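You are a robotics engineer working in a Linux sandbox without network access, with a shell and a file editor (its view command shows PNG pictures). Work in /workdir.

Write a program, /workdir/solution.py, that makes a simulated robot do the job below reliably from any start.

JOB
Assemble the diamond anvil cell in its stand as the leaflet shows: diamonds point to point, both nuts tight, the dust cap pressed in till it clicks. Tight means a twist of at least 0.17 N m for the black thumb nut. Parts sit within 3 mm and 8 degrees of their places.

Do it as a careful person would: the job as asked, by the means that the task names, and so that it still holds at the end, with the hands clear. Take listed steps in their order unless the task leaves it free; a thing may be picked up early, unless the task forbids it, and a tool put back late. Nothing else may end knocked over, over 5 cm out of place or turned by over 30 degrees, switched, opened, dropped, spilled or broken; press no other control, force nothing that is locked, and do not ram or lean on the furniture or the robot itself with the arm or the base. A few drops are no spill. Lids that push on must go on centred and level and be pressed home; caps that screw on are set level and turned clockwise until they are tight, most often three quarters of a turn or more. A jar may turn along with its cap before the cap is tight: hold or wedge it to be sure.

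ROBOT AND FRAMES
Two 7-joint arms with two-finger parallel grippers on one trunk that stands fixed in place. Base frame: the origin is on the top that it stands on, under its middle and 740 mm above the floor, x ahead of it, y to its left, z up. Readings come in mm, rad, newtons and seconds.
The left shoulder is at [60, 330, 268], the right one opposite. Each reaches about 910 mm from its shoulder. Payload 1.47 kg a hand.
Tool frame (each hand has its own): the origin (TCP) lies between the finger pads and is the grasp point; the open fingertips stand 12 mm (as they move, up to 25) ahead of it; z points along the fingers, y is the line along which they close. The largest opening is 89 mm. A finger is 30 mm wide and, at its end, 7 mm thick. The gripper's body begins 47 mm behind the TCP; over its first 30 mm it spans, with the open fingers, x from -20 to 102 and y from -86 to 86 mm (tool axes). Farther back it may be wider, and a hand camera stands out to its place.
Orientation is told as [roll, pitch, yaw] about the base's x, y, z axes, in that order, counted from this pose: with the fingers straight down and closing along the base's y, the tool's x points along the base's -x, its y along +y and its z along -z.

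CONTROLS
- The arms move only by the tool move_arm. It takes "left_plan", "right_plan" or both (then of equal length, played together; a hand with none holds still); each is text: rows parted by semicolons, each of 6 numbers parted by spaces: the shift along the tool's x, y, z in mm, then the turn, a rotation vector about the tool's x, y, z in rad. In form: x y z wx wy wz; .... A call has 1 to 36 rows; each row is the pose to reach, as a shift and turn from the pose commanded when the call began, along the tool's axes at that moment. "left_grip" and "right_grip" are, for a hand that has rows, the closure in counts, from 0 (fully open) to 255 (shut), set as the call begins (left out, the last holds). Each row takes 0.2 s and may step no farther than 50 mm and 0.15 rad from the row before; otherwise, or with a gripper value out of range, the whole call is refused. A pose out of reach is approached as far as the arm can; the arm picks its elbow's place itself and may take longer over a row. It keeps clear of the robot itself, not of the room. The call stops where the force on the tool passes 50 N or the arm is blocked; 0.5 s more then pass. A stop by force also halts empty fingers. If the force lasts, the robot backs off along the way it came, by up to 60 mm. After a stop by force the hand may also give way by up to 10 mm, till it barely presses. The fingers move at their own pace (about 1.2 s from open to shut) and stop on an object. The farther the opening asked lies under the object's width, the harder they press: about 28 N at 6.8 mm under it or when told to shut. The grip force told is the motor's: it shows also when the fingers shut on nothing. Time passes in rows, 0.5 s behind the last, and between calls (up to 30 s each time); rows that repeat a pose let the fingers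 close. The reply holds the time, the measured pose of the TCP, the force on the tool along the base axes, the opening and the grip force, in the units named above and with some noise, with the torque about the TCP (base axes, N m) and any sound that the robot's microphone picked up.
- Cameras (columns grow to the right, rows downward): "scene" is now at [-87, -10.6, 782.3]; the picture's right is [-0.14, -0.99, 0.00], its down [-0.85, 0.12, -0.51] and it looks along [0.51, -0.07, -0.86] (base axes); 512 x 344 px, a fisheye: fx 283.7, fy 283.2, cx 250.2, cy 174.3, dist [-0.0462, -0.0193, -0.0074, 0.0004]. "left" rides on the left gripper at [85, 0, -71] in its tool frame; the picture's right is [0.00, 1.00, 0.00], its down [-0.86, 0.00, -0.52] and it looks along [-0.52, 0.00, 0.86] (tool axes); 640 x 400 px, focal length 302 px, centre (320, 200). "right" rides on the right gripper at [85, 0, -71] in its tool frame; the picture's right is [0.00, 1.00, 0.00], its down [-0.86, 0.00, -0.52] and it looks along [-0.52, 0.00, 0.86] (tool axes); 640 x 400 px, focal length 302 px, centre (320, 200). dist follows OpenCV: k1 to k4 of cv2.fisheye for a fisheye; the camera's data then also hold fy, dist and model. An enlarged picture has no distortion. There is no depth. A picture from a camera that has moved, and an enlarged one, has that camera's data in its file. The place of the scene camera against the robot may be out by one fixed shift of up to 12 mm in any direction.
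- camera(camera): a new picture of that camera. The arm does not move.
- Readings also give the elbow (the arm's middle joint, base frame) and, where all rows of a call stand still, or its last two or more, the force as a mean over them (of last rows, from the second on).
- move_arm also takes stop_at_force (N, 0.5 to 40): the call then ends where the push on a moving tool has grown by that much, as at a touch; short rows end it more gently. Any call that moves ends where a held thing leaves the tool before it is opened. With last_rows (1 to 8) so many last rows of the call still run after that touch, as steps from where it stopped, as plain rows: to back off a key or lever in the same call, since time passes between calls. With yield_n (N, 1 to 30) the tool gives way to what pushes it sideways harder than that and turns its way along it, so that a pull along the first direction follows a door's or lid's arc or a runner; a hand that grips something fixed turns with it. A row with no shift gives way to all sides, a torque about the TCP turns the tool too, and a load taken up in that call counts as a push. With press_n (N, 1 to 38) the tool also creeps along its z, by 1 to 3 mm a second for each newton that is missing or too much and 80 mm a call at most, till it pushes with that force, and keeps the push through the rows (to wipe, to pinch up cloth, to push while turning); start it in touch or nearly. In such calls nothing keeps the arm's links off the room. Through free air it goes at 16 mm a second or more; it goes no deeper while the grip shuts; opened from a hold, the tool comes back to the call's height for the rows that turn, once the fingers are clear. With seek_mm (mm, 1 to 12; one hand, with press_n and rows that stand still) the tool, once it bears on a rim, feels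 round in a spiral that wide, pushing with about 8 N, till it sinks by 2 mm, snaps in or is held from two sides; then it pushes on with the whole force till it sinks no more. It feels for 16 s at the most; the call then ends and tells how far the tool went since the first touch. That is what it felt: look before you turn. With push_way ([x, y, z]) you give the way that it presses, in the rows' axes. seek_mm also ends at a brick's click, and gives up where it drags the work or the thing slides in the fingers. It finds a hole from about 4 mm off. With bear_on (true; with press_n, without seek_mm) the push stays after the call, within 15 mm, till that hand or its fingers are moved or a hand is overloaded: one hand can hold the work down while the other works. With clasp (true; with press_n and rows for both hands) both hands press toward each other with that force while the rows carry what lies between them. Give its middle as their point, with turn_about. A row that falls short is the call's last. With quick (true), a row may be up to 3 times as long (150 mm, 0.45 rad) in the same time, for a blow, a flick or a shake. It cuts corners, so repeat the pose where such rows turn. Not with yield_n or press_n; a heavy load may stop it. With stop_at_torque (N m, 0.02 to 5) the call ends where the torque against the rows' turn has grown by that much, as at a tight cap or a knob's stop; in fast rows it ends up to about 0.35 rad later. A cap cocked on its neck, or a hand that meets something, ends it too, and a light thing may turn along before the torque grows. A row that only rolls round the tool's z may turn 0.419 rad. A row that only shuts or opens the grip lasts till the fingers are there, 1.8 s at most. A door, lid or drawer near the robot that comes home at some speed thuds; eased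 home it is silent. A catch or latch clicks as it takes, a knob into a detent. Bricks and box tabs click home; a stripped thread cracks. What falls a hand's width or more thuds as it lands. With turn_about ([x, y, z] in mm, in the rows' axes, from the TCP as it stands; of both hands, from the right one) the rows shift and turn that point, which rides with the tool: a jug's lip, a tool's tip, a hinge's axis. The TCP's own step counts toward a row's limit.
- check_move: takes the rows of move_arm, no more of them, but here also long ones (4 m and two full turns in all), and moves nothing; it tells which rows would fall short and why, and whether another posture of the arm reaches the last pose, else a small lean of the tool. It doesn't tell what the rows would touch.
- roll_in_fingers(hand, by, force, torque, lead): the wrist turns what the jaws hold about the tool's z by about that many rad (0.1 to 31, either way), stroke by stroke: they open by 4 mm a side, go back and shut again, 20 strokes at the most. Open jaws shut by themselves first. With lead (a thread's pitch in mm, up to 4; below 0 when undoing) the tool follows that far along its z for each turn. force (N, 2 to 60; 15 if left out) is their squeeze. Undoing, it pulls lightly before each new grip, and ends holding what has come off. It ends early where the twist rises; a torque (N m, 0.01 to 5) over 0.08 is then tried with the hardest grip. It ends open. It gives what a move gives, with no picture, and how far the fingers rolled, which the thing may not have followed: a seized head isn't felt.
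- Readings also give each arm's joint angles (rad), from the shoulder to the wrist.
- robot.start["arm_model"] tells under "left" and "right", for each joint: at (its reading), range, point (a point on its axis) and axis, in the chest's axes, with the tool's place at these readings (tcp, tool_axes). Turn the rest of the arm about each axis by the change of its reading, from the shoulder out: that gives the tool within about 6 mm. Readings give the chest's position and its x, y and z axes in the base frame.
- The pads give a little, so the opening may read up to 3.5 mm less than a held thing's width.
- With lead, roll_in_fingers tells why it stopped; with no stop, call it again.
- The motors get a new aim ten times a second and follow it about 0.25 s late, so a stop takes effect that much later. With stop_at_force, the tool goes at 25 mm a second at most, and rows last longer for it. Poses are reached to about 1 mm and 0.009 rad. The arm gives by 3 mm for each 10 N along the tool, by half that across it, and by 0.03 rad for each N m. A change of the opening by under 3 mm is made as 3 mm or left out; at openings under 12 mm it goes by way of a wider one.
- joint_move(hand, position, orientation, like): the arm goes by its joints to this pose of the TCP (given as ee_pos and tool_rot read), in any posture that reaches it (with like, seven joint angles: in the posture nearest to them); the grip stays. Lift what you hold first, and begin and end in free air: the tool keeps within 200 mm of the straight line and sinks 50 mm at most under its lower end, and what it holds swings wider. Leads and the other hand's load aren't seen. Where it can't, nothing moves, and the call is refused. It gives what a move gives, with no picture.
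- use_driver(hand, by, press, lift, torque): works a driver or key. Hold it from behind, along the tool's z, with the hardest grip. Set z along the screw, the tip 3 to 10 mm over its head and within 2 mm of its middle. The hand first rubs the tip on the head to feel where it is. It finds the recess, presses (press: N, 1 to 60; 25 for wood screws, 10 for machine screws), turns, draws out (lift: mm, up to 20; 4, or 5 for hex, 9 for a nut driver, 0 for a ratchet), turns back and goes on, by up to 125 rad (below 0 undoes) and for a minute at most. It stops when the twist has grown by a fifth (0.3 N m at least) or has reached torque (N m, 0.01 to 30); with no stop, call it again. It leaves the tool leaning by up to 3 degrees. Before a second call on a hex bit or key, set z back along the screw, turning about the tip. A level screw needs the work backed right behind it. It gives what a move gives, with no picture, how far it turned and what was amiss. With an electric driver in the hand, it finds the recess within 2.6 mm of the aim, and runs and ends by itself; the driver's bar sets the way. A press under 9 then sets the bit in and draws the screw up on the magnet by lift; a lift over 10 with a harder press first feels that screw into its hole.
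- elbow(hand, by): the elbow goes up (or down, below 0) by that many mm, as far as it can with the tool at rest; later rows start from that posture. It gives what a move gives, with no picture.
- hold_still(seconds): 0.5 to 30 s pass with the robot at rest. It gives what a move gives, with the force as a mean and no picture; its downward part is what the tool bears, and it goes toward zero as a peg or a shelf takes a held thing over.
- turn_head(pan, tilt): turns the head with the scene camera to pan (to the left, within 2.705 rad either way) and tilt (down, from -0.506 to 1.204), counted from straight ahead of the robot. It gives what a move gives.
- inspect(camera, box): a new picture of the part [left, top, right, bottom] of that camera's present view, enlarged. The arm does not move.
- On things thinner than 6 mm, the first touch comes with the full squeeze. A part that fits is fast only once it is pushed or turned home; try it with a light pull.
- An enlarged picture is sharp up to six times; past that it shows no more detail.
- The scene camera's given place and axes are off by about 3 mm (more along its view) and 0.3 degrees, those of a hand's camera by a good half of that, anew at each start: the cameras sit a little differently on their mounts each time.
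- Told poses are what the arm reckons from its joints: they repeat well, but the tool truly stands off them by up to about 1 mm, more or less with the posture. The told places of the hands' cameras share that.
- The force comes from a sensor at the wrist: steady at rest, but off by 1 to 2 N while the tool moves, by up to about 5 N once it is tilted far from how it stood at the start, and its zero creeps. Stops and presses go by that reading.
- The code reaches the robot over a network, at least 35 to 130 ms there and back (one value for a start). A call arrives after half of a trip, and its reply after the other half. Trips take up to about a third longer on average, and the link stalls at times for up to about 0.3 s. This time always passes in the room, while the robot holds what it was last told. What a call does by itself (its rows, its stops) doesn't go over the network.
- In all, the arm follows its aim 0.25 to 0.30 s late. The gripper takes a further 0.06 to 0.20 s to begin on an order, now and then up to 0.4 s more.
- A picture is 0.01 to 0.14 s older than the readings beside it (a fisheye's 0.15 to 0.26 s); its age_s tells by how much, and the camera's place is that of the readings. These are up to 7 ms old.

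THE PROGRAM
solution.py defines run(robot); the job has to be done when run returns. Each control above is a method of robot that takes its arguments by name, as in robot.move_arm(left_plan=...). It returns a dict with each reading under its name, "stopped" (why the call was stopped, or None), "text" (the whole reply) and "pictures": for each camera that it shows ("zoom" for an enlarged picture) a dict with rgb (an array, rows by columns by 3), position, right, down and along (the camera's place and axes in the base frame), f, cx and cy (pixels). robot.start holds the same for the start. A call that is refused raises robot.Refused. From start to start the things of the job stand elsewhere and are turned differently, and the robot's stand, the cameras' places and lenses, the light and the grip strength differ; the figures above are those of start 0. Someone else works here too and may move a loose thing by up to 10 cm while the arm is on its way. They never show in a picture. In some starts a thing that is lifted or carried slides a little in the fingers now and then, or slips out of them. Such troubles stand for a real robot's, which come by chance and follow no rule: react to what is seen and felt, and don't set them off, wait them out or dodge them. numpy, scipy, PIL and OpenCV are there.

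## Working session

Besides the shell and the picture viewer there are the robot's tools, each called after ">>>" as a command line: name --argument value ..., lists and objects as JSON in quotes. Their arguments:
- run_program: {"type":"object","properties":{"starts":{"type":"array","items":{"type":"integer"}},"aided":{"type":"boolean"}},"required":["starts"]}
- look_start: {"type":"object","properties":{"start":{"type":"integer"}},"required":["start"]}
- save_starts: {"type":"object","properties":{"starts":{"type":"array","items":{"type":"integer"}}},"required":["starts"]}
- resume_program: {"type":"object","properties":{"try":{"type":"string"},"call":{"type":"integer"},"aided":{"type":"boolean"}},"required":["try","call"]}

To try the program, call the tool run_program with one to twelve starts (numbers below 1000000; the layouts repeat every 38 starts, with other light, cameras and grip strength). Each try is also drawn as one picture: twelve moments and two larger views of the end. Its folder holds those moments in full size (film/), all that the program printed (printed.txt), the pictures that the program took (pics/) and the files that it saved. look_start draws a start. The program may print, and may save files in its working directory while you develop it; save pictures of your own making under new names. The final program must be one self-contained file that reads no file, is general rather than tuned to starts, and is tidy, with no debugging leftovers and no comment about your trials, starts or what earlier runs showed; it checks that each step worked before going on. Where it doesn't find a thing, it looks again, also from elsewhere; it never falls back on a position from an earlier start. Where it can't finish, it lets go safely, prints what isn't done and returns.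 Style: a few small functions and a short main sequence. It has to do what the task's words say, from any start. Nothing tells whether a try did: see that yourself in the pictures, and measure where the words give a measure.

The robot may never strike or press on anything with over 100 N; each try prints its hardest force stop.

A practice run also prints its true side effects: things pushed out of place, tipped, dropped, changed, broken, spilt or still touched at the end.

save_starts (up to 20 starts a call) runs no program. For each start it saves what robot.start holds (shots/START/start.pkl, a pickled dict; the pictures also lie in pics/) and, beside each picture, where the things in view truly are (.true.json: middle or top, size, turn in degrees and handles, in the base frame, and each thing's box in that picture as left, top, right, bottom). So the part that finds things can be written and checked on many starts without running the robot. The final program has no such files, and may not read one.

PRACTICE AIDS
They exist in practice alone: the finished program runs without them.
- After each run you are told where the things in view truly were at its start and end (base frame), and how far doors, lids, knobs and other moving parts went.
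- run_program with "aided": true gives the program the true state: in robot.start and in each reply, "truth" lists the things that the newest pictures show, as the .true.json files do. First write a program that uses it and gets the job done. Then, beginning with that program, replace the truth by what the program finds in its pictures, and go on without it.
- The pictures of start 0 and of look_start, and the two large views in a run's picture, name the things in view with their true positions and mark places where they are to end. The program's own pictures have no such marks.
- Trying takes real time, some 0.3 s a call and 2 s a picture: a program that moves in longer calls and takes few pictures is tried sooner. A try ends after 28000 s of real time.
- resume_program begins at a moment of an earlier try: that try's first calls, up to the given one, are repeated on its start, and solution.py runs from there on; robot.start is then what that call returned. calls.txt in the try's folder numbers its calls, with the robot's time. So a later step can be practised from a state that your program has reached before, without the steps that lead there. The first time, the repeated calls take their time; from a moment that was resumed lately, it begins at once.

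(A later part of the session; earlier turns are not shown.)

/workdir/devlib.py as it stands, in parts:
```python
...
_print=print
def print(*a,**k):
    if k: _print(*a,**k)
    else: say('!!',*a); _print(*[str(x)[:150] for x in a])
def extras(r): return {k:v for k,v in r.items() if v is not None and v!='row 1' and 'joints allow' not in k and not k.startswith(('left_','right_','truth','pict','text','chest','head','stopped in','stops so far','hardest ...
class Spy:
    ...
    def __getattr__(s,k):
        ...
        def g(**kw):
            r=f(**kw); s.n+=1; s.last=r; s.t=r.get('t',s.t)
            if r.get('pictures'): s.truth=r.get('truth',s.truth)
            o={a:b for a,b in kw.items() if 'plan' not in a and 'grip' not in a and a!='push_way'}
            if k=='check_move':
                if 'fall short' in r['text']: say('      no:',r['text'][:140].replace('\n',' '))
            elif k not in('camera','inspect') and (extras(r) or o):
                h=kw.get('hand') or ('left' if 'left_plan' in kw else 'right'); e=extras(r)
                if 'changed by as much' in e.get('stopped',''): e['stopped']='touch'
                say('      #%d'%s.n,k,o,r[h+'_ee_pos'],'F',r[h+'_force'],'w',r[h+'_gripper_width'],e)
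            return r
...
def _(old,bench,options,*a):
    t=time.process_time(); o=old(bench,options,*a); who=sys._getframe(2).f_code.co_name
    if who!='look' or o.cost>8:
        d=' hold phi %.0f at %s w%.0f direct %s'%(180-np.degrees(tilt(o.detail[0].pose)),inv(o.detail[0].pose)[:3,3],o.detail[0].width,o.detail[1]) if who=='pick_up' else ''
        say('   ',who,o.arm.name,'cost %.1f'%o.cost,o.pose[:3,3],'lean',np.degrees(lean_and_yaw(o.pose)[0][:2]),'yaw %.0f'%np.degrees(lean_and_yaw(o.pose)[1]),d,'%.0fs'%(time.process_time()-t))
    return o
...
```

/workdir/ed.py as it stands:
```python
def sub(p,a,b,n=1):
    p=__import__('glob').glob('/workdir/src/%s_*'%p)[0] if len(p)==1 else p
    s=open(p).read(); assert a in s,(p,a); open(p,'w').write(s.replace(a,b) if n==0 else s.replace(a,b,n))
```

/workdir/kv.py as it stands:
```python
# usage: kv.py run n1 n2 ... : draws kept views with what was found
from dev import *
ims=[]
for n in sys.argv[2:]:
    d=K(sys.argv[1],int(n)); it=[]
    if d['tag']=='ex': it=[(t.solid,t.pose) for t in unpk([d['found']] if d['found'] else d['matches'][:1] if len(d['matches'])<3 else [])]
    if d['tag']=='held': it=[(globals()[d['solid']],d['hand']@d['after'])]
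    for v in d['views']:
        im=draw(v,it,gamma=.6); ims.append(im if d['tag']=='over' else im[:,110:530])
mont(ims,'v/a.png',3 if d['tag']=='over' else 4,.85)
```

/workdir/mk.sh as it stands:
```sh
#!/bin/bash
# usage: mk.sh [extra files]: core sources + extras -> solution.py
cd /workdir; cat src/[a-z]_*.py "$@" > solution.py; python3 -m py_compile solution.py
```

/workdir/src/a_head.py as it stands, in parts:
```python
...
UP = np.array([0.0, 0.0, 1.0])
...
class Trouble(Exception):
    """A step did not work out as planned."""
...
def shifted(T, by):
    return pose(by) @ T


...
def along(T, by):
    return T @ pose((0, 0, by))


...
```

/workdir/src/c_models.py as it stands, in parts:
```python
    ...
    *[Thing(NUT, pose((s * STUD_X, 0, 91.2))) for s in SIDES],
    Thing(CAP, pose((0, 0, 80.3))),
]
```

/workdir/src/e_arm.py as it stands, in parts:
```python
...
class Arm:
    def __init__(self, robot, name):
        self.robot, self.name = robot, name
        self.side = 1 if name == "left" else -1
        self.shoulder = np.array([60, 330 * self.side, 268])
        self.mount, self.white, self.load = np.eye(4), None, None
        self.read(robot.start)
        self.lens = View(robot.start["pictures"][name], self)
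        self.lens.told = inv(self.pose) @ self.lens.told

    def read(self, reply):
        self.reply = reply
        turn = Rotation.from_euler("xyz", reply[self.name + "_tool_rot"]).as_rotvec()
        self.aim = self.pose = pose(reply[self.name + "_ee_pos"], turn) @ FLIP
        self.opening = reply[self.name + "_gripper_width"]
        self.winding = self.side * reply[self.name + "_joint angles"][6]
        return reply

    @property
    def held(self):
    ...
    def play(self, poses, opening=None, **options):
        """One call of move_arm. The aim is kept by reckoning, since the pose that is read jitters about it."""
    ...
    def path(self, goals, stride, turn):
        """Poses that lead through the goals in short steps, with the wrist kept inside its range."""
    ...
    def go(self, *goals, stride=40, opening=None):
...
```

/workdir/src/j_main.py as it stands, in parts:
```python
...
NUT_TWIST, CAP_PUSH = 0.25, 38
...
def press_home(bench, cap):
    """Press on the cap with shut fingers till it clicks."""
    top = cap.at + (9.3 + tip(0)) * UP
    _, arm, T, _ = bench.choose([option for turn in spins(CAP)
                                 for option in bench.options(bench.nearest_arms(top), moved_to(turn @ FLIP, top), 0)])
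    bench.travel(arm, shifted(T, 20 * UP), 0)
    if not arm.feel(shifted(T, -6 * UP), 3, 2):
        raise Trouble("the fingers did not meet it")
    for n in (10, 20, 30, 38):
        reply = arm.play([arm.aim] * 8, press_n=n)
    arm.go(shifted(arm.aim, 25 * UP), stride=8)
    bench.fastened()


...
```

```bash
cd /workdir; W=300 ./lg 023_start17 '== step 8' | head -70
```

```text
== step 8 CAP call 11 t 908.4 real 17 cpu 1
 #16 elbow {'hand': 'right', 'by': 300} [267.8, -379.4, 165.3] F [0.9, 0.3, 0.0] w 88.4 
 examine k2 [ 239.4 -398.6 9.3] -> CAP [ 239.5 -398.7 9.1] t90 h-97 err [-0.5 0.3 0.1] true t90 | CAP:99/0.78 CAP:95/0.77
 take_hold right cost 28.2 [ 245.2 -402.3 31.8] lean [ 1.9 14.9] yaw -97 1s
 #20 elbow {'hand': 'right', 'by': 300} [285.0, -429.7, 163.6] F [0.2, 0.5, -0.3] w 88.4 
 #22 elbow {'hand': 'right', 'by': 300} [258.4, -404.2, 80.2] F [0.4, 0.3, -0.4] w 24.4 
 #24 {'sf': 5} [245.9, -402.1, 32.0] F [0.2, 0.4, 0.0] w 24.4 
 #26 {'sf': 40} [245.7, -402.3, 56.5] F [0.2, 0.1, -0.3] w 17.5 
 set_down right cost 18.9 [ 254.8 -134.2 32.9] lean [-0. 0.] yaw -120 0s
 #28 elbow {'hand': 'right', 'by': 300} [245.4, -402.4, 57.1] F [0.4, 0.3, -0.2] w 17.5 
 #30 {'sf': 4} [255.0, -133.6, 37.9] F [0.2, 0.1, -0.3] w 17.5 
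 #31 {'sf': 3} [255.0, -133.8, 33.1] F [0.1, 0.1, 0.0] w 17.5 {'touch'}
== step 8 CAP call 33 t 945.9 real 60 cpu 4
 examine k3 [ 256.3 -131.5 9.2] -> CAP [ 253.3 -130.1 9.1] t90 h-120 err [ 0.3 -0.1 0.1] true t90 | CAP:108/0.81 CAP:-19/0.27x
 #40 elbow {'hand': 'right', 'by': 300} [250.5, -102.1, 148.8] F [0.6, 0.0, -0.2] w 88.4 
 take_hold left cost 20.2 [ 246.4 -141.9 30.5] lean [12.9 -7.6] yaw 60 3s
 #43 elbow {'hand': 'left', 'by': 300} [329.7, 330.0, 279.6] F [0.2, 0.7, -0.2] w 54.1 
 #46 {'sf': 5} [247.2, -142.1, 30.0] F [0.4, 0.7, -0.5] w 24.1 
 #48 {'sf': 40} [246.9, -141.8, 55.5] F [0.4, 0.4, -0.8] w 17.5 
 set_down left cost 4.3 [205.9 -70. 24.9] lean [-49.5 49.5] yaw 45 0s
 #53 {'sf': 4} [205.9, -70.0, 30.1] F [0.3, 0.7, 0.5] w 17.5 
 #54 {'sf': 3} [206.0, -69.8, 25.3] F [0.8, 0.8, 1.4] w 17.5 {'touch'}
== step 8 CAP call 56 t 990.0 real 110 cpu 9
 #62 elbow {'hand': 'right', 'by': 300} [329.5, -499.6, 320.1] F [0.5, 0.1, -0.1] w 88.4 
 examine k4 [192.1 -83.8 10. ] -> CAP [192.5 -83.8 9.9] t0 h0 err [ 0.5 -0.8 0.9] true t0 | CAP:134/0.92 CAP:134/0.92
 take_hold right cost 0.2 [192.5 -83.8 34.7] lean [0. 0.] yaw -116 1s
 #69 elbow {'hand': 'right', 'by': 300} [178.6, -57.4, 149.7] F [0.4, 0.0, -0.2] w 88.4 
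 #72 {'sf': 5} [192.0, -83.4, 34.6] F [0.0, 0.0, -0.4] w 24.4 
 #74 {'sf': 40} [192.4, -83.0, 60.3] F [0.4, 0.0, -0.1] w 17.5 
 insert right cost 0.1 [374.4 -76.8 105. ] lean [ 0. -0.2] yaw 151 0s
 in hand k5 [-0. 0.2 0.6] [-0.1 -0.2 0. ] err [0.2 0.2 0.2] true t0 CAP:42/0.84
 stand k6 [-0. 0.1 0. ] -0.05
 insert right cost 0.2 [374.5 -76.5 105.6] lean [ 0. -0.3] yaw 151 0s
 #81 {'sf': 4} [374.0, -76.5, 107.1] F [0.4, 0.0, 0.4] w 17.5 {'touch'}
== step 8 CAP call 83 t 1033.1 real 160 cpu 11
 examine k7 [373.7 -76.6 81.8] -> CAP [374. -76.8 81.7] t0 h0 err [ 0. -0.8 -0.3] true t0 | CAP:134/0.92 CAP:128/0.90
 press_home right cost 0.0 [374. -76.8 115.6] lean [0. 0.] yaw -135 0s
 #92 {'sf': 3} [374.3, -76.8, 115.4] F [0.4, -0.3, 0.6] w 0.0 {'touch'}
 #93 {'press_n': 10} [375.3, -75.4, 115.1] F [-0.5, -1.6, 11.0] w 0.0 
 #94 {'press_n': 20} [375.6, -75.1, 114.7] F [-3.7, -3.8, 20.4] w 0.0 
 #95 {'press_n': 30} [375.6, -74.9, 113.7] F [-7.5, -7.4, 30.0] w 0.0 {'heard': 'snap'}
 #96 {'press_n': 38} [376.0, -74.7, 113.6] F [-9.7, -8.0, 36.8] w 0.0 
!! dust cap: the right arm fell short
 #101 elbow {'hand': 'left', 'by': 300} [358.2, 76.3, 291.4] F [0.1, 0.4, -0.4] w 88.4 
 #107 elbow {'hand': 'right', 'by': 300} [328.7, -499.0, 320.6] F [0.3, 0.1, -0.2] w 0.0 
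 #110 elbow {'hand': 'right', 'by': 300} [377.7, -293.6, 291.2] F [0.3, 0.1, 0.1] w 88.8 
look round k8
 #116 elbow {'hand': 'right', 'by': 300} [293.9, -213.3, 300.3] F [0.4, -0.2, -0.1] w 88.8 
 examine k9 [374.3 -77. 84.3] -> CAP [375. -75.4 80.6] t0 h-0 err [-0. -0.4 -0.4] true t0 | CAP:96/0.76 CAP:94/0.75
== step 8 CAP call 121 t 1102.0 real 257 cpu 15
 examine k10 [375. -75.4 80.6] -> CAP [375.1 -75.3 80.4] t0 h-0 err [ 0.1 -0.3 -0.6] true t0 | CAP:134/0.92 CAP:134/0.92
 press_home right cost 0.0 [375.1 -75.3 114.3] lean [0. 0.] yaw -135 0s
 #130 {'sf': 3} [375.0, -75.1, 114.2] F [0.2, -0.2, 0.8] w 0.0 {'touch'}
 #131 {'press_n': 10} [375.2, -74.9, 114.1] F [-2.6, -1.7, 9.5] w 0.0 
 #132 {'press_n': 20} [375.5, -74.8, 113.9] F [-6.1, -5.2, 18.9] w 0.0 
 #133 {'press_n': 30} [376.1, -74.5, 113.6] F [-10.9, -8.8, 31.3] w 0.0 
 #134 {'press_n': 38} [376.3, -74.3, 113.5] F [-11.8, -11.8, 38.0] w 0.0 
!! dust cap: the right arm fell short
 #144 elbow {'hand': 'right', 'by': 300} [330.8, -500.2, 319.1] F [0.5, 0.4, 0.1] w 0.0 
look round k11
 #152 elbow {'hand': 'right', 'by': 300} [209.8, -192.8, 299.5] F [0.5, 0.0, -0.1] w 88.8 
 examine k12 [374.2 -76.9 84.3] -> CAP [375.1 -75.1 80.7] t0 h-0 err [ 0.1 -0.1 -0.3] true t0 | CAP:136/0.93 CAP:134/0.92
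== step 8 CAP call 157 t 1170.2 real 353 cpu 18
 examine k13 [375.1 -75.1 80.7] -> CAP [375.1 -75.1 80.5] t0 h-0 err [ 0.1 -0.1 -0.5] true t0 | CAP:128/0.90 CAP:128/0.90
 press_home right cost 0.0 [375.1 -75.1 114.4] lean [0. 0.] yaw -135 0s
 #166 {'sf': 3} [375.5, -75.3, 113.9] F [0.4, -0.2, 0.8] w 0.0 {'touch'}
 #167 {'press_n': 10} [375.8, -74.9, 113.8] F [-0.5, -2.1, 9.2] w 0.0 
 #168 {'press_n': 20} [376.3, -74.9, 113.8] F [-4.8, -6.0, 20.9] w 0.0 
 #169 {'press_n': 30} [376.6, -74.8, 113.7] F [-8.1, -8.8, 28.3] w 0.0 
 #170 {'press_n': 38} [376.9, -74.5, 113.6] F [-11.1, -11.5, 37.6] w 0.0 
```

```bash
cd /workdir
python3 - <<'EOF'
from ed import sub
sub('j','''    for n in (10, 20, 30, 38):
        reply = arm.play([arm.aim] * 8, press_n=n)
    arm.go(shifted(arm.aim, 25 * UP), stride=8)
''','''    arm.play([arm.aim] * 16, press_n=CAP_PUSH)
    if not arm.heard_click:
        arm.play([along(arm.aim, 2)] * 4)
    arm.play(arm.path([along(arm.aim, -40)], 8, 0.1))
    if not any(arm.heard_click for arm in bench.arms):
        raise Trouble("it does not click")
''')
sub('e','''        self.mount, self.white, self.load = np.eye(4), None, None
''','''        self.mount, self.white, self.load, self.heard_click = np.eye(4), None, None, False
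''')
sub('e','''        return reply

    @property''','''        self.heard_click |= "snap" in (reply.get("heard") or "")
        return reply

    @property''')
sub('c','CAP: 5}','CAP: 1.4}')
sub('c','0, 80.3)','0, 80.5)')
sub('devlib.py',"who=='pick_up'","who=='take_hold'")
sub('devlib.py',"elif k not in('camera','inspect') and","elif k not in('camera','inspect','elbow') and")
sub('devlib.py',"_print(*[str(x)[:150] for x in a])","a[0].startswith('Not') or _print(*[str(x)[:90] for x in a])")
EOF
cat > sm <<'EOF'
#!/bin/bash
# summary of a batch: steps tried, troubles
for d in /workdir/runs/$1_start*; do echo "$(basename $d): $(grep '^== step' $d/log.txt | awk '{print $3}' | uniq -c | awk '{printf "%s ", $1}') | $(grep -c 'Not done' $d/log.txt) undone | $(tail -1 $d/log.txt | cut -c1-60)"; done
EOF
chmod +x sm; ./mk.sh devlib.py
```

```text
(no output)
```

>>> run_program --starts '[0,1,2,3,4,5,8,11]' --aided true

```text
start 0: the program ran to its end; ended at 1536 s after 725 calls; force stops 0; side effects: none; picture: runs/024_start0/film.png
truly, at the start (base frame, mm): blue loading stand middle [307.0, -47.0, 13.0], turned -21.0 degrees; diamond anvil middle [283.0, -191.0, 16.0], turned 90.0 degrees; studded platen middle [245.0, 227.0, 38.0], turned 2.0 degrees; drilled platen middle [254.0, 141.0, 14.0], turned -177.0 degrees; diamond anvil middle [344.0, -237.0, 18.0], turned 89.0 degrees; copper gasket ring middle [268.0, -243.0, 15.0], turned -58.0 degrees; guide pin middle [401.0, -189.0, 38.0], turned 89.0 degrees; blue spring stack middle [450.0, -151.0, 5.0], turned -3.0 degrees; guide pin middle [400.0, -237.0, 38.0], turned 89.0 degrees; blue spring stack middle [358.0, -296.0, 13.0], turned 104.0 degrees; black thumb nut middle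 [444.0, -359.0, 9.0], turned -132.0 degrees; black thumb nut middle [444.0, -313.0, 9.0], turned 9.0 degrees; sponge middle [552.0, -588.0, 126.0]; lint-free cloth middle [358.0, -584.0, 111.0], its own corners [[453.0, -649.0, 111.0], [424.0, -495.0, 112.0], [269.0, -521.0, 113.0], [298.0, -675.0, 111.0]], 100% lying open; sponge middle [662.0, -589.0, 126.0]; anvil cell leaflet middle [599.0, -12.0, 133.0], turned -90.0 degrees
truly, at the end (base frame, mm): blue loading stand middle [307.0, -47.0, 13.0], turned -21.0 degrees; studded platen middle [307.0, -47.0, 57.0], turned 158.0 degrees; drilled platen middle [307.0, -47.0, 72.0], turned 158.0 degrees; diamond anvil middle [306.0, -47.0, 61.0], turned 46.0 degrees; guide pin middle [328.0, -38.0, 52.0], turned 174.0 degrees; guide pin middle [285.0, -56.0, 52.0], turned 174.0 degrees; blue spring stack middle [276.0, -35.0, 88.0], turned -143.0 degrees; black thumb nut middle [187.0, -43.0, 8.0], turned -45.0 degrees; black thumb nut middle [339.0, -60.0, 91.0], turned 35.0 degrees; red dust cap middle [185.0, -344.0, 9.0], turned 28.0 degrees; lint-free cloth middle [358.0, -584.0, 111.0], its own corners [[453.0, -649.0, 111.0], [424.0, -495.0, 112.0], [269.0, -521.0, 113.0], [298.0, -675.0, 111.0]], 100% lying open; blue lab t-shirt middle [530.0, 350.0, 48.0], its own corners (two of the hem, then the upper outer ends) [[523.0, 444.0, 8.0], [549.0, 340.0, 6.0], [402.0, 432.0, 16.0], [591.0, 419.0, 5.0]], the middle of its top edge [497.0, 240.0, 8.0], 12% lying open; sponge middle [552.0, -588.0, 126.0]; laundry basket middle [508.0, 342.0, 45.0], turned 179.0 degrees; platen board middle [355.0, 136.0, 4.0], turned -87.0 degrees; lint-free cloth middle [356.0, -784.0, 111.0], its own corners [[442.0, -860.0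, 114.0], [432.0, -703.0, 111.0], [275.0, -710.0, 112.0], [285.0, -867.0, 111.0]], 100% lying open
thumb nut: the stand is not where it was
thumb nut: the stand is not where it was
thumb nut: the stand is not where it was
thumb nut: the stand is not where it was
thumb nut: the stand is not where it was
thumb nut: the stand is not where it was
thumb nut: the stand is not where it was
thumb nut: the stand is not where it was

start 1: the program ran to its end; ended at 1743 s after 820 calls; force stops 0; side effects: none; picture: runs/024_start1/film.png
truly, at the start (base frame, mm): blue loading stand middle [344.0, 4.0, 13.0], turned -6.0 degrees; diamond anvil middle [326.0, -166.0, 16.0], turned 90.0 degrees; studded platen middle [377.0, 152.0, 46.0], turned 90.0 degrees; drilled platen middle [208.0, 127.0, 12.0], turned -99.0 degrees; diamond anvil middle [326.0, -214.0, 18.0], turned 90.0 degrees; copper gasket ring middle [207.0, -127.0, 7.0], turned 134.0 degrees; guide pin middle [382.0, -166.0, 38.0], turned 90.0 degrees; blue spring stack middle [321.0, -350.0, 5.0], turned 51.0 degrees; guide pin middle [382.0, -214.0, 38.0], turned 90.0 degrees; blue spring stack middle [428.0, -231.0, 7.0], turned -94.0 degrees; black thumb nut middle [382.0, -262.0, 16.0], turned 90.0 degrees; black thumb nut middle [406.0, -107.0, 8.0], turned -166.0 degrees; anvil board middle [318.0, -238.0, 11.0], turned -90.0 degrees; anvil cell leaflet middle [568.0, -3.0, 133.0], turned -92.0 degrees; lint-free cloth middle [344.0, -561.0, 111.0], its own corners [[439.0, -625.0, 111.0], [409.0, -471.0, 112.0], [254.0, -499.0, 113.0], [284.0, -653.0, 111.0]], 100% lying open; platen board middle [319.0, 152.0, 4.0], turned -90.0 degrees
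truly, at the end (base frame, mm): blue loading stand middle [342.0, 3.0, 13.0], turned -9.0 degrees; brass rocker middle [343.0, 3.0, 33.0], turned 166.0 degrees; studded platen middle [343.0, 3.0, 57.0], turned 171.0 degrees; drilled platen middle [343.0, 3.0, 72.0], turned -8.0 degrees; guide pin middle [361.0, 16.0, 52.0], turned -173.0 degrees; blue spring stack middle [309.0, 8.0, 88.0], turned -56.0 degrees; guide pin middle [324.0, -12.0, 52.0], turned 37.0 degrees; blue spring stack middle [377.0, -2.0, 78.0], turned 156.0 degrees; black thumb nut middle [376.0, -3.0, 91.0], turned 99.0 degrees; black thumb nut middle [310.0, 8.0, 100.0], turned -118.0 degrees; red dust cap middle [345.0, 2.0, 83.0], turned 172.0 degrees; lint-free cloth middle [344.0, -561.0, 111.0], its own corners [[439.0, -625.0, 111.0], [409.0, -471.0, 112.0], [254.0, -499.0, 113.0], [284.0, -653.0, 111.0]], 100% lying open; sponge middle [538.0, -563.0, 126.0]; blue lab t-shirt middle [507.0, 375.0, 48.0], its own corners (two of the hem, then the upper outer ends) [[499.0, 469.0, 8.0], [526.0, 364.0, 6.0], [377.0, 455.0, 16.0], [567.0, 444.0, 5.0]], the middle of its top edge [474.0, 264.0, 8.0], 12% lying open; laundry basket middle [484.0, 367.0, 45.0], turned 180.0 degrees; platen board middle [319.0, 152.0, 4.0], turned -90.0 degrees
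brass rocker: the fingers did not close on it
thumb nut: it is not in sight
dust cap: the stand is not where it was
dust cap: the stand is not where it was
dust cap: the stand is not where it was
dust cap: the stand is not where it was
dust cap: the stand is not where it was
dust cap: the stand is not where it was
dust cap: the stand is not where it was

start 2: the program ran to its end; ended at 1191 s after 496 calls; force stops 0; side effects: none; picture: runs/024_start2/film.png
truly, at the start (base frame, mm): blue loading stand middle [203.0, -51.0, 13.0], turned 19.0 degrees; brass rocker middle [150.0, -150.0, 11.0], turned 9.0 degrees; studded platen middle [275.0, 156.0, 46.0], turned -88.0 degrees; drilled platen middle [177.0, 176.0, 12.0], turned 41.0 degrees; copper gasket ring middle [156.0, -210.0, 15.0], turned 3.0 degrees; guide pin middle [317.0, -193.0, 38.0], turned 84.0 degrees; blue spring stack middle [363.0, -294.0, 5.0], turned 154.0 degrees; guide pin middle [312.0, -241.0, 38.0], turned 84.0 degrees; black thumb nut middle [349.0, -369.0, 8.0], turned -84.0 degrees; black thumb nut middle [281.0, -338.0, 16.0], turned 98.0 degrees; sponge middle [433.0, -604.0, 126.0]; anvil cell leaflet middle [520.0, -81.0, 133.0], turned -89.0 degrees; lint-free cloth middle [241.0, -583.0, 111.0], its own corners [[329.0, -656.0, 111.0], [314.0, -499.0, 112.0], [157.0, -512.0, 113.0], [172.0, -668.0, 111.0]], 100% lying open; sponge middle [543.0, -614.0, 126.0]; platen board middle [293.0, 118.0, 4.0], turned -94.0 degrees; anvil board middle [246.0, -259.0, 11.0], turned -96.0 degrees
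truly, at the end (base frame, mm): blue loading stand middle [204.0, -51.0, 13.0], turned 19.0 degrees; studded platen middle [203.0, -51.0, 57.0], turned 19.0 degrees; drilled platen middle [203.0, -52.0, 72.0], turned -160.0 degrees; black thumb nut middle [171.0, -62.0, 100.0], turned 141.0 degrees; black thumb nut middle [235.0, -40.0, 91.0], turned -169.0 degrees; red dust cap middle [76.0, -255.0, 9.0], turned -105.0 degrees; blue lab t-shirt middle [493.0, 333.0, 48.0], its own corners (two of the hem, then the upper outer ends) [[495.0, 428.0, 8.0], [511.0, 321.0, 6.0], [372.0, 426.0, 16.0], [560.0, 396.0, 5.0]], the middle of its top edge [450.0, 226.0, 8.0], 12% lying open; laundry basket middle [470.0, 327.0, 45.0], turned 174.0 degrees; anvil board middle [246.0, -259.0, 11.0], turned -96.0 degrees; platen board middle [293.0, 118.0, 4.0], turned -94.0 degrees; lint-free cloth middle [241.0, -583.0, 111.0], its own corners [[329.0, -656.0, 111.0], [314.0, -499.0, 112.0], [157.0, -512.0, 113.0], [172.0, -668.0, 111.0]], 100% lying open
dust cap: the right arm fell short
dust cap: the right arm fell short
dust cap: the right arm fell short
dust cap: the right arm fell short
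dust cap: the right arm fell short
dust cap: the right arm fell short
dust cap: the right arm fell short
dust cap: the right arm fell short
The hands are not clear: the right arm fell short

start 3: the program ran to its end; ended at 1760 s after 814 calls; force stops 0; side effects: none; picture: runs/024_start3/film.png
truly, at the start (base frame, mm): blue loading stand middle [352.0, -5.0, 13.0], turned -103.0 degrees; diamond anvil middle [324.0, -119.0, 8.0], turned 49.0 degrees; studded platen middle [301.0, 171.0, 46.0], turned 70.0 degrees; drilled platen middle [188.0, 115.0, 14.0], turned 151.0 degrees; diamond anvil middle [312.0, -207.0, 18.0], turned 91.0 degrees; copper gasket ring middle [279.0, -231.0, 15.0], turned 87.0 degrees; guide pin middle [367.0, -158.0, 38.0], turned 91.0 degrees; blue spring stack middle [412.0, -288.0, 9.0], turned -82.0 degrees; guide pin middle [368.0, -206.0, 38.0], turned 91.0 degrees; blue spring stack middle [416.0, -324.0, 5.0], turned 1.0 degrees; black thumb nut middle [321.0, -316.0, 16.0], turned 110.0 degrees; black thumb nut middle [371.0, -121.0, 10.0], turned 2.0 degrees; anvil board middle [305.0, -231.0, 11.0], turned -89.0 degrees; anvil cell leaflet middle [587.0, 17.0, 133.0], turned -89.0 degrees; platen board middle [285.0, 165.0, 4.0], turned -83.0 degrees; lint-free cloth middle [337.0, -554.0, 111.0], its own corners [[433.0, -616.0, 111.0], [399.0, -462.0, 112.0], [245.0, -493.0, 113.0], [279.0, -646.0, 111.0]], 100% lying open
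truly, at the end (base frame, mm): blue loading stand middle [352.0, -5.0, 13.0], turned -103.0 degrees; studded platen middle [352.0, -5.0, 57.0], turned 76.0 degrees; drilled platen middle [352.0, -5.0, 72.0], turned 78.0 degrees; guide pin middle [340.0, 15.0, 52.0], turned 122.0 degrees; blue spring stack middle [360.0, 29.0, 78.0], turned 160.0 degrees; guide pin middle [364.0, -25.0, 52.0], turned 122.0 degrees; blue spring stack middle [344.0, -37.0, 88.0], turned -12.0 degrees; black thumb nut middle [360.0, 28.0, 91.0], turned 175.0 degrees; black thumb nut middle [344.0, -38.0, 100.0], turned 66.0 degrees; red dust cap middle [353.0, -3.0, 83.0], turned 75.0 degrees; lint-free cloth middle [337.0, -554.0, 111.0], its own corners [[433.0, -616.0, 111.0], [399.0, -462.0, 112.0], [245.0, -493.0, 113.0], [279.0, -646.0, 111.0]], 100% lying open; blue lab t-shirt middle [481.0, 386.0, 48.0], its own corners (two of the hem, then the upper outer ends) [[472.0, 479.0, 8.0], [501.0, 375.0, 6.0], [350.0, 463.0, 16.0], [540.0, 456.0, 5.0]], the middle of its top edge [451.0, 274.0, 8.0], 12% lying open; sponge middle [530.0, -552.0, 126.0]; laundry basket middle [459.0, 377.0, 45.0], turned -179.0 degrees; platen board middle [285.0, 165.0, 4.0], turned -83.0 degrees; lint-free cloth middle [340.0, -753.0, 111.0], its own corners [[428.0, -827.0, 114.0], [414.0, -670.0, 111.0], [257.0, -682.0, 112.0], [271.0, -838.0, 111.0]], 100% lying open
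copper gasket: the fingers did not close on it
dust cap: the stand is not where it was
dust cap: the stand is not where it was
dust cap: the stand is not where it was
dust cap: the stand is not where it was
dust cap: the stand is not where it was
dust cap: the stand is not where it was
dust cap: the stand is not where it was

start 4: the program ran to its end; ended at 2150 s after 997 calls; force stops 0; side effects: none; picture: runs/024_start4/film.png
truly, at the start (base frame, mm): blue loading stand middle [263.0, -98.0, 13.0], turned 2.0 degrees; studded platen middle [334.0, 72.0, 46.0], turned -59.0 degrees; drilled platen middle [188.0, 37.0, 14.0], turned 77.0 degrees; copper gasket ring middle [235.0, -233.0, 15.0], turned -156.0 degrees; guide pin middle [331.0, -217.0, 38.0], turned 88.0 degrees; guide pin middle [329.0, -265.0, 38.0], turned 88.0 degrees; blue spring stack middle [335.0, -350.0, 13.0], turned -25.0 degrees; black thumb nut middle [374.0, -278.0, 9.0], turned 139.0 degrees; black thumb nut middle [366.0, -200.0, 16.0], turned -121.0 degrees; anvil cell leaflet middle [535.0, -41.0, 133.0], turned -91.0 degrees; sponge middle [473.0, -619.0, 126.0]; lint-free cloth middle [280.0, -611.0, 111.0], its own corners [[373.0, -678.0, 111.0], [347.0, -523.0, 112.0], [192.0, -546.0, 113.0], [217.0, -701.0, 111.0]], 100% lying open; sponge middle [583.0, -623.0, 126.0]; platen board middle [281.0, 98.0, 4.0], turned -94.0 degrees; anvil board middle [264.0, -287.0, 11.0], turned -92.0 degrees; blue lab t-shirt middle [472.0, 319.0, 48.0], its own corners (two of the hem, then the upper outer ends) [[467.0, 414.0, 8.0], [491.0, 308.0, 6.0], [345.0, 404.0, 16.0], [534.0, 387.0, 5.0]], the middle of its top edge [436.0, 210.0, 8.0], 12% lying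 open
truly, at the end (base frame, mm): blue loading stand middle [262.0, -98.0, 13.0], turned 1.0 degrees; brass rocker middle [261.0, -98.0, 33.0], turned 173.0 degrees; diamond anvil middle [260.0, -98.0, 44.0], turned -5.0 degrees; studded platen middle [261.0, -98.0, 57.0], turned 1.0 degrees; drilled platen middle [261.0, -98.0, 72.0], turned -178.0 degrees; copper gasket ring middle [260.0, -98.0, 52.0], turned 171.0 degrees; guide pin middle [277.0, -81.0, 52.0], turned 46.0 degrees; blue spring stack middle [295.0, -97.0, 78.0], turned 53.0 degrees; guide pin middle [245.0, -115.0, 52.0], turned 77.0 degrees; blue spring stack middle [228.0, -99.0, 87.0], turned 34.0 degrees; black thumb nut middle [227.0, -99.0, 100.0], turned 94.0 degrees; black thumb nut middle [295.0, -97.0, 91.0], turned -89.0 degrees; red dust cap middle [263.0, -98.0, 83.0], turned 25.0 degrees; lint-free cloth middle [280.0, -611.0, 111.0], its own corners [[373.0, -678.0, 111.0], [347.0, -523.0, 112.0], [192.0, -546.0, 113.0], [217.0, -701.0, 111.0]], 100% lying open; sponge middle [473.0, -619.0, 126.0]; blue lab t-shirt middle [472.0, 319.0, 48.0], its own corners (two of the hem, then the upper outer ends) [[467.0, 414.0, 8.0], [491.0, 308.0, 6.0], [345.0, 404.0, 16.0], [534.0, 387.0, 5.0]], the middle of its top edge [436.0, 210.0, 8.0], 12% lying open
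copper gasket: the right arm stopped in row 4 (right hand): the held thing left the tool; 
copper gasket: it is not in sight
copper gasket: it is not in sight
copper gasket: it is not in sight
copper gasket: it is not in sight
copper gasket: it is not in sight
diamond anvil: it is not in sight
diamond anvil: it is not in sight
dust cap: it is not in sight
dust cap: the stand is not where it was
dust cap: the stand is not where it was
dust cap: it is not in sight
dust cap: the stand is not where it was
dust cap: it is not in sight
dust cap: the stand is not where it was

start 5: the program ran to its end; ended at 1342 s after 606 calls; force stops 1, the hardest at 84 N; side effects: none; picture: runs/024_start5/film.png
truly, at the start (base frame, mm): blue loading stand middle [326.0, -126.0, 13.0], turned -130.0 degrees; brass rocker middle [256.0, -280.0, 14.0], turned -95.0 degrees; diamond anvil middle [294.0, -257.0, 16.0], turned 87.0 degrees; studded platen middle [366.0, 75.0, 46.0], turned -166.0 degrees; drilled platen middle [220.0, 55.0, 14.0], turned 27.0 degrees; copper gasket ring middle [300.0, -343.0, 15.0], turned -32.0 degrees; guide pin middle [350.0, -260.0, 38.0], turned 87.0 degrees; blue spring stack middle [389.0, -316.0, 9.0], turned 92.0 degrees; guide pin middle [347.0, -308.0, 38.0], turned 87.0 degrees; blue spring stack middle [294.0, -410.0, 13.0], turned -106.0 degrees; black thumb nut middle [386.0, -409.0, 9.0], turned 130.0 degrees; black thumb nut middle [400.0, -360.0, 12.0], turned 90.0 degrees; anvil cell leaflet middle [541.0, -136.0, 133.0], turned -92.0 degrees; platen board middle [301.0, 60.0, 4.0], turned -94.0 degrees; sponge middle [483.0, -665.0, 126.0]; lint-free cloth middle [290.0, -652.0, 111.0], its own corners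 [[381.0, -722.0, 111.0], [359.0, -566.0, 112.0], [203.0, -585.0, 113.0], [225.0, -741.0, 111.0]], 100% lying open
truly, at the end (base frame, mm): blue loading stand middle [326.0, -126.0, 13.0], turned -130.0 degrees; brass rocker middle [325.0, -126.0, 33.0], turned -81.0 degrees; diamond anvil middle [325.0, -127.0, 44.0], turned 127.0 degrees; studded platen middle [326.0, -126.0, 57.0], turned 50.0 degrees; drilled platen middle [325.0, -125.0, 72.0], turned -130.0 degrees; copper gasket ring middle [325.0, -127.0, 52.0], turned -61.0 degrees; guide pin middle [328.0, -149.0, 52.0], turned 95.0 degrees; blue spring stack middle [304.0, -152.0, 87.0], turned -102.0 degrees; black thumb nut middle [348.0, -100.0, 91.0], turned -160.0 degrees; black thumb nut middle [304.0, -152.0, 100.0], turned -110.0 degrees; red dust cap middle [134.0, -384.0, 9.0], turned 34.0 degrees; anvil board middle [282.0, -328.0, 11.0], turned -93.0 degrees; lint-free cloth middle [290.0, -652.0, 111.0], its own corners [[381.0, -722.0, 111.0], [359.0, -566.0, 112.0], [203.0, -585.0, 113.0], [225.0, -741.0, 111.0]], 100% lying open; blue lab t-shirt middle [503.0, 274.0, 48.0], its own corners (two of the hem, then the upper outer ends) [[500.0, 368.0, 8.0], [521.0, 262.0, 6.0], [378.0, 361.0, 16.0], [567.0, 339.0, 5.0]], the middle of its top edge [464.0, 165.0, 8.0], 12% lying open; laundry basket middle [480.0, 267.0, 45.0], turned 177.0 degrees; platen board middle [301.0, 60.0, 4.0], turned -94.0 degrees
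diamond anvil: the fingers did not close on it
spring stack: the right arm stopped in row 3 (right hand): the force on the tool passed it
dust cap: the right arm fell short
dust cap: the right arm fell short
dust cap: the right arm fell short
dust cap: the right arm fell short
dust cap: the right arm fell short
dust cap: the right arm fell short
dust cap: the right arm fell short
dust cap: the right arm fell short
The hands are not clear: the right arm fell short

start 8: the program ran to its end; ended at 675 s after 358 calls; force stops 0; side effects: none; picture: runs/024_start8/film.png
truly, at the start (base frame, mm): blue loading stand middle [307.0, -45.0, 13.0], turned -176.0 degrees; diamond anvil middle [287.0, -167.0, 8.0], turned 173.0 degrees; studded platen middle [366.0, 147.0, 46.0], turned 147.0 degrees; drilled platen middle [212.0, 129.0, 14.0], turned -150.0 degrees; copper gasket ring middle [188.0, -213.0, 15.0], turned 64.0 degrees; guide pin middle [339.0, -212.0, 38.0], turned 84.0 degrees; blue spring stack middle [366.0, -388.0, 7.0], turned -115.0 degrees; guide pin middle [335.0, -260.0, 38.0], turned 84.0 degrees; blue spring stack middle [319.0, -171.0, 5.0], turned -161.0 degrees; black thumb nut middle [351.0, -296.0, 16.0], turned 82.0 degrees; black thumb nut middle [325.0, -355.0, 16.0], turned 84.0 degrees; sponge middle [455.0, -622.0, 126.0]; sponge middle [565.0, -633.0, 126.0]; lint-free cloth middle [263.0, -601.0, 111.0], its own corners [[351.0, -674.0, 111.0], [336.0, -518.0, 112.0], [179.0, -530.0, 113.0], [194.0, -687.0, 111.0]], 100% lying open; anvil cell leaflet middle [537.0, -116.0, 133.0], turned -88.0 degrees; platen board middle [307.0, 111.0, 4.0], turned -96.0 degrees
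truly, at the end (base frame, mm): blue loading stand middle [307.0, -45.0, 13.0], turned -176.0 degrees; brass rocker middle [159.0, -283.0, 10.0], turned -15.0 degrees; diamond anvil middle [287.0, -167.0, 8.0], turned 173.0 degrees; studded platen middle [366.0, 147.0, 46.0], turned 147.0 degrees; drilled platen middle [212.0, 129.0, 14.0], turned -150.0 degrees; diamond anvil middle [279.0, -254.0, 18.0], turned 84.0 degrees; copper gasket ring middle [188.0, -213.0, 15.0], turned 64.0 degrees; guide pin middle [339.0, -212.0, 38.0], turned 84.0 degrees; blue spring stack middle [366.0, -388.0, 7.0], turned -115.0 degrees; guide pin middle [335.0, -260.0, 38.0], turned 84.0 degrees; blue spring stack middle [319.0, -171.0, 5.0], turned -161.0 degrees; black thumb nut middle [351.0, -296.0, 16.0], turned 82.0 degrees; black thumb nut middle [325.0, -355.0, 16.0], turned 84.0 degrees; red dust cap middle [189.0, -390.0, 9.0], turned 174.0 degrees; lint-free cloth middle [263.0, -601.0, 111.0], its own corners [[351.0, -674.0, 111.0], [336.0, -518.0, 112.0], [179.0, -530.0, 113.0], [194.0, -687.0, 111.0]], 100% lying open; sponge middle [455.0, -622.0, 126.0]
studded platen: there is no room for the hand
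studded platen: there is no room for the hand
studded platen: there is no room for the hand
studded platen: there is no room for the hand
studded platen: there is no room for the hand
studded platen: there is no room for the hand
studded platen: there is no room for the hand
studded platen: there is no room for the hand

start 11: the program ran to its end; ended at 1409 s after 580 calls; force stops 0; side effects: none; picture: runs/024_start11/film.png
truly, at the start (base frame, mm): blue loading stand middle [303.0, -53.0, 13.0], turned 83.0 degrees; brass rocker middle [143.0, -156.0, 6.0], turned -127.0 degrees; studded platen middle [313.0, 135.0, 46.0], turned 109.0 degrees; drilled platen middle [166.0, 151.0, 14.0], turned 147.0 degrees; copper gasket ring middle [236.0, -279.0, 15.0], turned 36.0 degrees; guide pin middle [318.0, -187.0, 38.0], turned 92.0 degrees; blue spring stack middle [371.0, -371.0, 5.0], turned 177.0 degrees; guide pin middle [319.0, -235.0, 38.0], turned 92.0 degrees; black thumb nut middle [365.0, -323.0, 12.0], turned 83.0 degrees; black thumb nut middle [364.0, -273.0, 11.0], turned -160.0 degrees; sponge middle [486.0, -579.0, 126.0]; anvil cell leaflet middle [508.0, -22.0, 133.0], turned -96.0 degrees; sponge middle [596.0, -576.0, 126.0]; lint-free cloth middle [293.0, -584.0, 111.0], its own corners [[390.0, -644.0, 111.0], [354.0, -491.0, 112.0], [201.0, -524.0, 113.0], [236.0, -677.0, 111.0]], 100% lying open; platen board middle [241.0, 136.0, 4.0], turned -93.0 degrees; anvil board middle [256.0, -261.0, 11.0], turned -88.0 degrees
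truly, at the end (base frame, mm): blue loading stand middle [303.0, -53.0, 13.0], turned 83.0 degrees; studded platen middle [303.0, -53.0, 57.0], turned 83.0 degrees; drilled platen middle [303.0, -53.0, 72.0], turned 84.0 degrees; diamond anvil middle [303.0, -54.0, 61.0], turned -165.0 degrees; guide pin middle [288.0, -35.0, 52.0], turned 129.0 degrees; blue spring stack middle [299.0, -87.0, 88.0], turned -72.0 degrees; guide pin middle [317.0, -71.0, 52.0], turned 99.0 degrees; blue spring stack middle [307.0, -19.0, 78.0], turned -149.0 degrees; black thumb nut middle [201.0, 9.0, 8.0], turned -67.0 degrees; black thumb nut middle [307.0, -19.0, 91.0], turned 68.0 degrees; platen board middle [241.0, 136.0, 4.0], turned -93.0 degrees; blue lab t-shirt middle [424.0, 358.0, 48.0], its own corners (two of the hem, then the upper outer ends) [[413.0, 451.0, 8.0], [444.0, 348.0, 6.0], [292.0, 433.0, 16.0], [482.0, 429.0, 5.0]], the middle of its top edge [395.0, 246.0, 8.0], 12% lying open; laundry basket middle [402.0, 349.0, 45.0], turned -178.0 degrees; anvil cell leaflet middle [508.0, -22.0, 133.0], turned -96.0 degrees; anvil board middle [256.0, -261.0, 11.0], turned -88.0 degrees
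thumb nut: it does not get tight
thumb nut: the right arm stopped in row 5 (right hand): the arm was blocked (forearm on so
thumb nut: the right arm fell short
thumb nut: the right arm fell short
thumb nut: the right arm fell short
thumb nut: the right arm fell short
thumb nut: the right arm fell short
The hands are not clear: the right arm fell short
```

```bash
cd /workdir; ./sm 024
```

```text
024_start0: 2 2 2 2 2 2 2 2 2 2 2 8  | 2 undone | end t 1536.4 real 2313 cpu 172
024_start1: 2 3 2 2 2 2 2 2 3 2 2 4 8  | 1 undone | end t 1743.2 real 2472 cpu 210
024_start11: 2 2 2 2 2 2 2 2 2 2 3 3  | 2 undone | end t 1408.9 real 2126 cpu 170
024_start2: 2 2 2 2 2 2 2 2 2 2 2 2 1  | 1 undone | end t 1191.3 real 1981 cpu 153
024_start3: 2 2 2 3 2 2 2 2 2 2 2 3 8  | 1 undone | end t 1760.3 real 2475 cpu 199
024_start4: 2 2 2 8 4 2 2 2 2 2 2 2 8  | 1 undone | end t 2149.7 real 2924 cpu 346
024_start5: 2 2 3 2 2 2 2 2 2 3 2 3 1  | 1 undone | end t 1341.9 real 2064 cpu 181
024_start8: 8  | 13 undone | end t 674.9 real 823 cpu 120
```

```bash
cd /workdir
cat > cx <<'EOF'
#!/bin/bash
# cx RUN pattern before after : context of first match
W=${W:-215} /workdir/lg $1 . | grep -m1 -B${3:-5} -A${4:-3} -E "$2" | sed -E 's/\(1 is at the shoulder\)//; s/(right|left) hand out of reach, approached as far as the arm can/OOR/'; echo ----
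EOF
chmod +x cx; W=300 ./cx 024_start5 'force on the tool' 5 4; W=300 ./cx 024_start5 'fell short' 5 2; W=300 ./cx 024_start2 'fell short' 5 2;  W=300 ./cx 024_start11 'not get tight' 6 5; ./cx 024_start8 'no room' 3 0
```

```text
== step 9 SPRING call 416 t 785.6 real 1120 cpu 151
 examine k55 [ 294.2 -409.2 12.4] -> SPRING [ 294.2 -409.4 12.7] t0 h-0 err [ 0.2 0.6 -0.3] true t0 | SPRING:122/0.75 SPRING:122/0.75
 take_hold right cost 2.0 [ 305.8 -412.5 36.2] lean [0. 0.] yaw 165 hold phi 0 at [-12. 0. 23.5] w16 direct True 1s
 #426 {'sf': 5} [306.2, -413.0, 36.2] F [-0.1, -0.3, -0.5] w 21.1 
 #428 {'sf': 40} [305.5, -412.7, 61.0] F [-0.2, -0.2, -0.7] w 0.0 {'stopped in row 7 (right hand): the held thing left the tool'}
 #429  [306.8, -412.7, 41.6] F [0.0, 0.5, 3.4] w 6.1 {'stopped in row 3 (right hand): the force on the tool passed its limit at 84 N (the readings are from after the stop)'}
!! spring stack: the right arm stopped in row 3 (right hand): the force on the tool passed its limit at 84 N (the readings are from after the stop)
look round k56
 examine k57 [ 303.9 -151.8 85.5] -> None | SPRING:-5/0.29x SPRING:-54/0.13x
 examine k58 [ 294 -408 14] -> SPRING [ 293.9 -409.3 12.8] t0 h0 err [-0.1 0.7 -0.2] true t0 | CAP:20/0.44x ROCKER:-12/0.30x GASKET:-57/0.22x SPRING:146/0.83 NUT:-28/0.26x ANVIL:14/0.44x
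----
== step 12 CAP call 577 t 1312.0 real 2032 cpu 178
 examine k72 [ 134.5 -382.6 9.1] -> CAP [ 133.9 -382.6 9.2] t0 h0 err [-0.1 1.4 0.2] true t0 | CAP:119/0.84 CAP:119/0.84
 no: (row 2: the arm would meet the robot's body; short by 30.0 mm and 0.454 rad; another posture of the
 (3 no)
 #590  [153.0, -410.9, 176.9] F [0.3, -0.8, -0.9] w 88.7 {'OOR': "row 1 (row 1: the arm would meet the robot's body; short by 18.0 mm and 0.0 rad)"}
!! dust cap: the right arm fell short
 #592  [152.9, -410.8, 176.7] F [0.3, -0.8, -0.9] w 88.7 {'OOR': "row 1 (row 1: the arm would meet the robot's body; short by 17.0 mm and 0.0 rad)"}
!! dust cap: the right arm fell short
----
== step 12 CAP call 477 t 1168.1 real 1942 cpu 150
 examine k63 [ 76.3 -254.6 9.6] -> CAP [ 76.3 -254.9 9.1] t0 h-0 err [0.3 0.1 0.1] true t0 | CAP:127/0.86 CAP:127/0.86
 no: (row 4: the arm would meet the robot's body; short by 61.0 mm and 0.0 rad; no clear posture reaches the l
 (4 no)
 #488  [86.6, -246.7, 301.4] F [-1.1, 1.9, -0.3] w 88.7 {'OOR': "row 6 (row 6: the arm would meet the robot's body; short by 16.0 mm and 0.087 rad)"}
!! dust cap: the right arm fell short
 #489  [86.5, -246.4, 301.3] F [-1.0, 1.8, -0.3] w 88.7 {'OOR': "row 2 (row 2: the arm would meet the robot's body; short by 25.0 mm and 0.122 rad)"}
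!! dust cap: the right arm fell short
----
 in hand k62 [-0.3 -0.1 0. ] [ 0.1 0.2 -0.2] err [ 0.1 -0.3 0.5] true t0 NUT:82/0.89
 stand k63 [-0.4 0.7 -0. ] -1.12
 insert right cost 0.0 [298.6 -85.7 113.7] lean [-0.1 0.1] yaw -142 0s
 #496 {'sf': 4} [299.1, -85.9, 123.8] F [-0.5, -0.4, -1.2] w 24.4 {'touch'}
 #497 roll_in_fingers {'hand': 'right', 'by': 31, 'lead': 1, 'torque': 0.25} [299.2, -87.2, 127.8] F [-0.3, -0.1, -1.5] w 37.2 {'fingers rolled': 18.326, 'strokes': 7}
 #498 roll_in_fingers {'hand': 'right', 'by': 31, 'lead': 1, 'torque': 0.25} [299.6, -86.5, 133.7] F [-0.5, 0.0, -1.4] w 0.0 {'the grip shut on nothing', 'fingers rolled': 10.123, 'strokes': 4}
!! thumb nut: it does not get tight
look round k64
 examine k65 [298.8 -86.6 95.2] -> None | NUT:-53/0.21x NUT:-56/0.23x
 examine k66 [230 -42 7] -> NUT [230.4 -42.7 7.8] t178 h-180 err [ 0.4 -0.7 -0.2] true t180 | CAP:9/0.39x ROCKER:13/0.40x GASKET:44/0.42x SPRING:24/0.43x NUT:174/0.65 ANVIL:2/0.36x
== step 11 NUT call 524 t 1324.5 real 2007 cpu 165
 examine k67 [230.4 -42.7 7.8] -> NUT [230.5 -42.5 8.1] t180 h-179 err [ 0.5 -0.5 0.1] true t180 | NUT:236/0.76 NUT:235/0.76
----
 examine k14 [ 286 -170 7] -> ANVIL [ 286.8 -167.6 7.9] t90 h83 err [-0.1 0.4 -0.1] true t90 | CAP:17/0.43x ROCKER:-0/0.35x GASKET:13/0.38x SPRING:4/0.36x NUT:-5/0.34x ANVIL:110/0.83
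== step 0 STUDDED call 124 t 254.5 real 389 cpu 76
 examine k15 [366.5 147.3 7.9] -> STUDDED [366.7 147.4 8.2] t0 h147 err [0.6 0.5 0.2] true t0 | STUDDED:443/0.85 STUDDED:443/0.85
!! studded platen: there is no room for the hand
----
```

```bash
cd /workdir && export OMP_NUM_THREADS=1 OPENBLAS_NUM_THREADS=1; W=260 ./cx 024_start11 'was blocked' 5 3; W=150 ./lg 024_start4 'left the tool' | sed -n '1,/step 5 PIN/p' | grep -E 'examine|!!' | sed -E 's/ (CAP|ROCKER|SPRING|NUT):-?[0-9]+.0\.[0-9]+x//g' | head -24; W=150 ./cx 024_start1 'not in sight' 1 2; python3 kv.py 024_start8 15 1
```

```text
 #536 {'sf': 40} [219.9, -36.3, 53.1] F [-0.4, 0.2, -1.9] w 24.7 
 no: (row 4: joint 4 at its end ; short by 4.0 mm and 0.07 rad; no clear pos
 (2 no)
 set_down right cost 26.5 [180. 11.6 30.9] lean [75. -0.] yaw -90 0s
 #541  [182.8, 7.6, 157.4] F [-0.2, -0.4, -2.6] w 24.7 {'the right forearm leant on something, up to 14 N': ''}
 #543  [181.5, 12.0, 153.8] F [-0.1, -0.7, -2.7] w 24.7 {'stopped in row 5 (right hand): the arm was blocked (forearm on something outside)', 'the right forearm leant on something, up to 84 N': ''}
!! thumb nut: the right arm stopped in row 5 (right hand): the arm was blocked (forearm on something outside)
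 #553  [182.2, 11.8, 158.5] F [-0.1, -0.7, -2.3] w 24.7 {'OOR': 'row 5 (row 5: joint 5, 7 at its end ; short by 1.0 mm and 0.122 rad)'}
!! thumb nut: the right arm fell short
----
!! copper gasket: the right arm stopped in row 4 (right hand): the held thing left the tool
 examine k31 [261.4 -98.7 56. ] -> None | GASKET:9/0.37x GASKET:-111/0.18x
 examine k32 [ 240 -240 14] -> GASKET [ 241.2 -238.5 15.1] t0 h0 err [ 0.2 -0.5 0.1] true t0 | GASKET:311/0.82 SPRING:3/0.
 examine k33 [ 241.2 -238.5 15.1] -> None | GASKET:179/0.62x GASKET:179/0.62x
!! copper gasket: it is not in sight
 examine k35 [261.4 -99. 56. ] -> None | GASKET:-24/0.28x GASKET:-104/0.19x
 examine k36 [ 240 -240 14] -> None | GASKET:129/0.54x ANVIL:7/0.39x
 examine k37 [ 416 -462 7] -> None | GASKET:47/0.46x ANVIL:38/0.53x
!! copper gasket: it is not in sight
 examine k39 [261.4 -98.8 56. ] -> None | GASKET:-27/0.28x GASKET:-90/0.21x
 examine k40 [ 242 -238 14] -> None | GASKET:174/0.61x ANVIL:15/0.40x
!! copper gasket: it is not in sight
 examine k42 [261.5 -98.7 56. ] -> None | GASKET:-24/0.29x GASKET:-117/0.17x
 examine k43 [ 240 -240 14] -> None | GASKET:176/0.61x ANVIL:7/0.38x
!! copper gasket: it is not in sight
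 examine k45 [261.2 -98.7 56. ] -> None | GASKET:-18/0.30x GASKET:-100/0.20x
 examine k46 [ 240 -240 14] -> GASKET [ 241.4 -238.6 15.4] t0 h-0 err [ 0.4 -0.6 0.4] true t0 | GASKET:278/0.76 SPRING:16/
 examine k47 [ 241.4 -238.6 15.4] -> None | GASKET:194/0.64x GASKET:193/0.64x
!! copper gasket: it is not in sight
 examine k49 [261.3 -98.7 56. ] -> None | GASKET:8/0.37x GASKET:-105/0.19x
 examine k50 [ 240 -240 14] -> GASKET [ 241.3 -238.5 15.5] t180 h180 err [ 0.3 -0.5 0.5] true t0 | GASKET:295/0.79 SPRING:
 examine k51 [ 241.3 -238.5 15.5] -> GASKET [ 241.2 -238.8 15.4] t0 h-1 err [ 0.2 -0.8 0.4] true t0 | GASKET:223/0.68 GASKET:222/0.68
 examine k54 [262.4 -97.5 52.2] -> GASKET [263.1 -97.7 52.9] t0 h-179 err [ 0.1 -0.7 0.9] true t0 | GASKET:252/0.74 GASKET:254/0.74
 examine k55 [ 273.3 -264.2 19.6] -> ANVIL [ 272.8 -264.2 18.7] t180 h180 err [-0.2 -1.2 -0.3] true t180 | ANVIL:88/0.76 ANVIL:88/0.76
 examine k65 [378.1 126. 23.9] -> None | NUT:3/0.36x NUT:-58/0.17x
!! thumb nut: it is not in sight
look round k66
 examine k67 [308.7 7.8 95.2] -> None | NUT:-56/0.23x NUT:-65/0.21x
----
```

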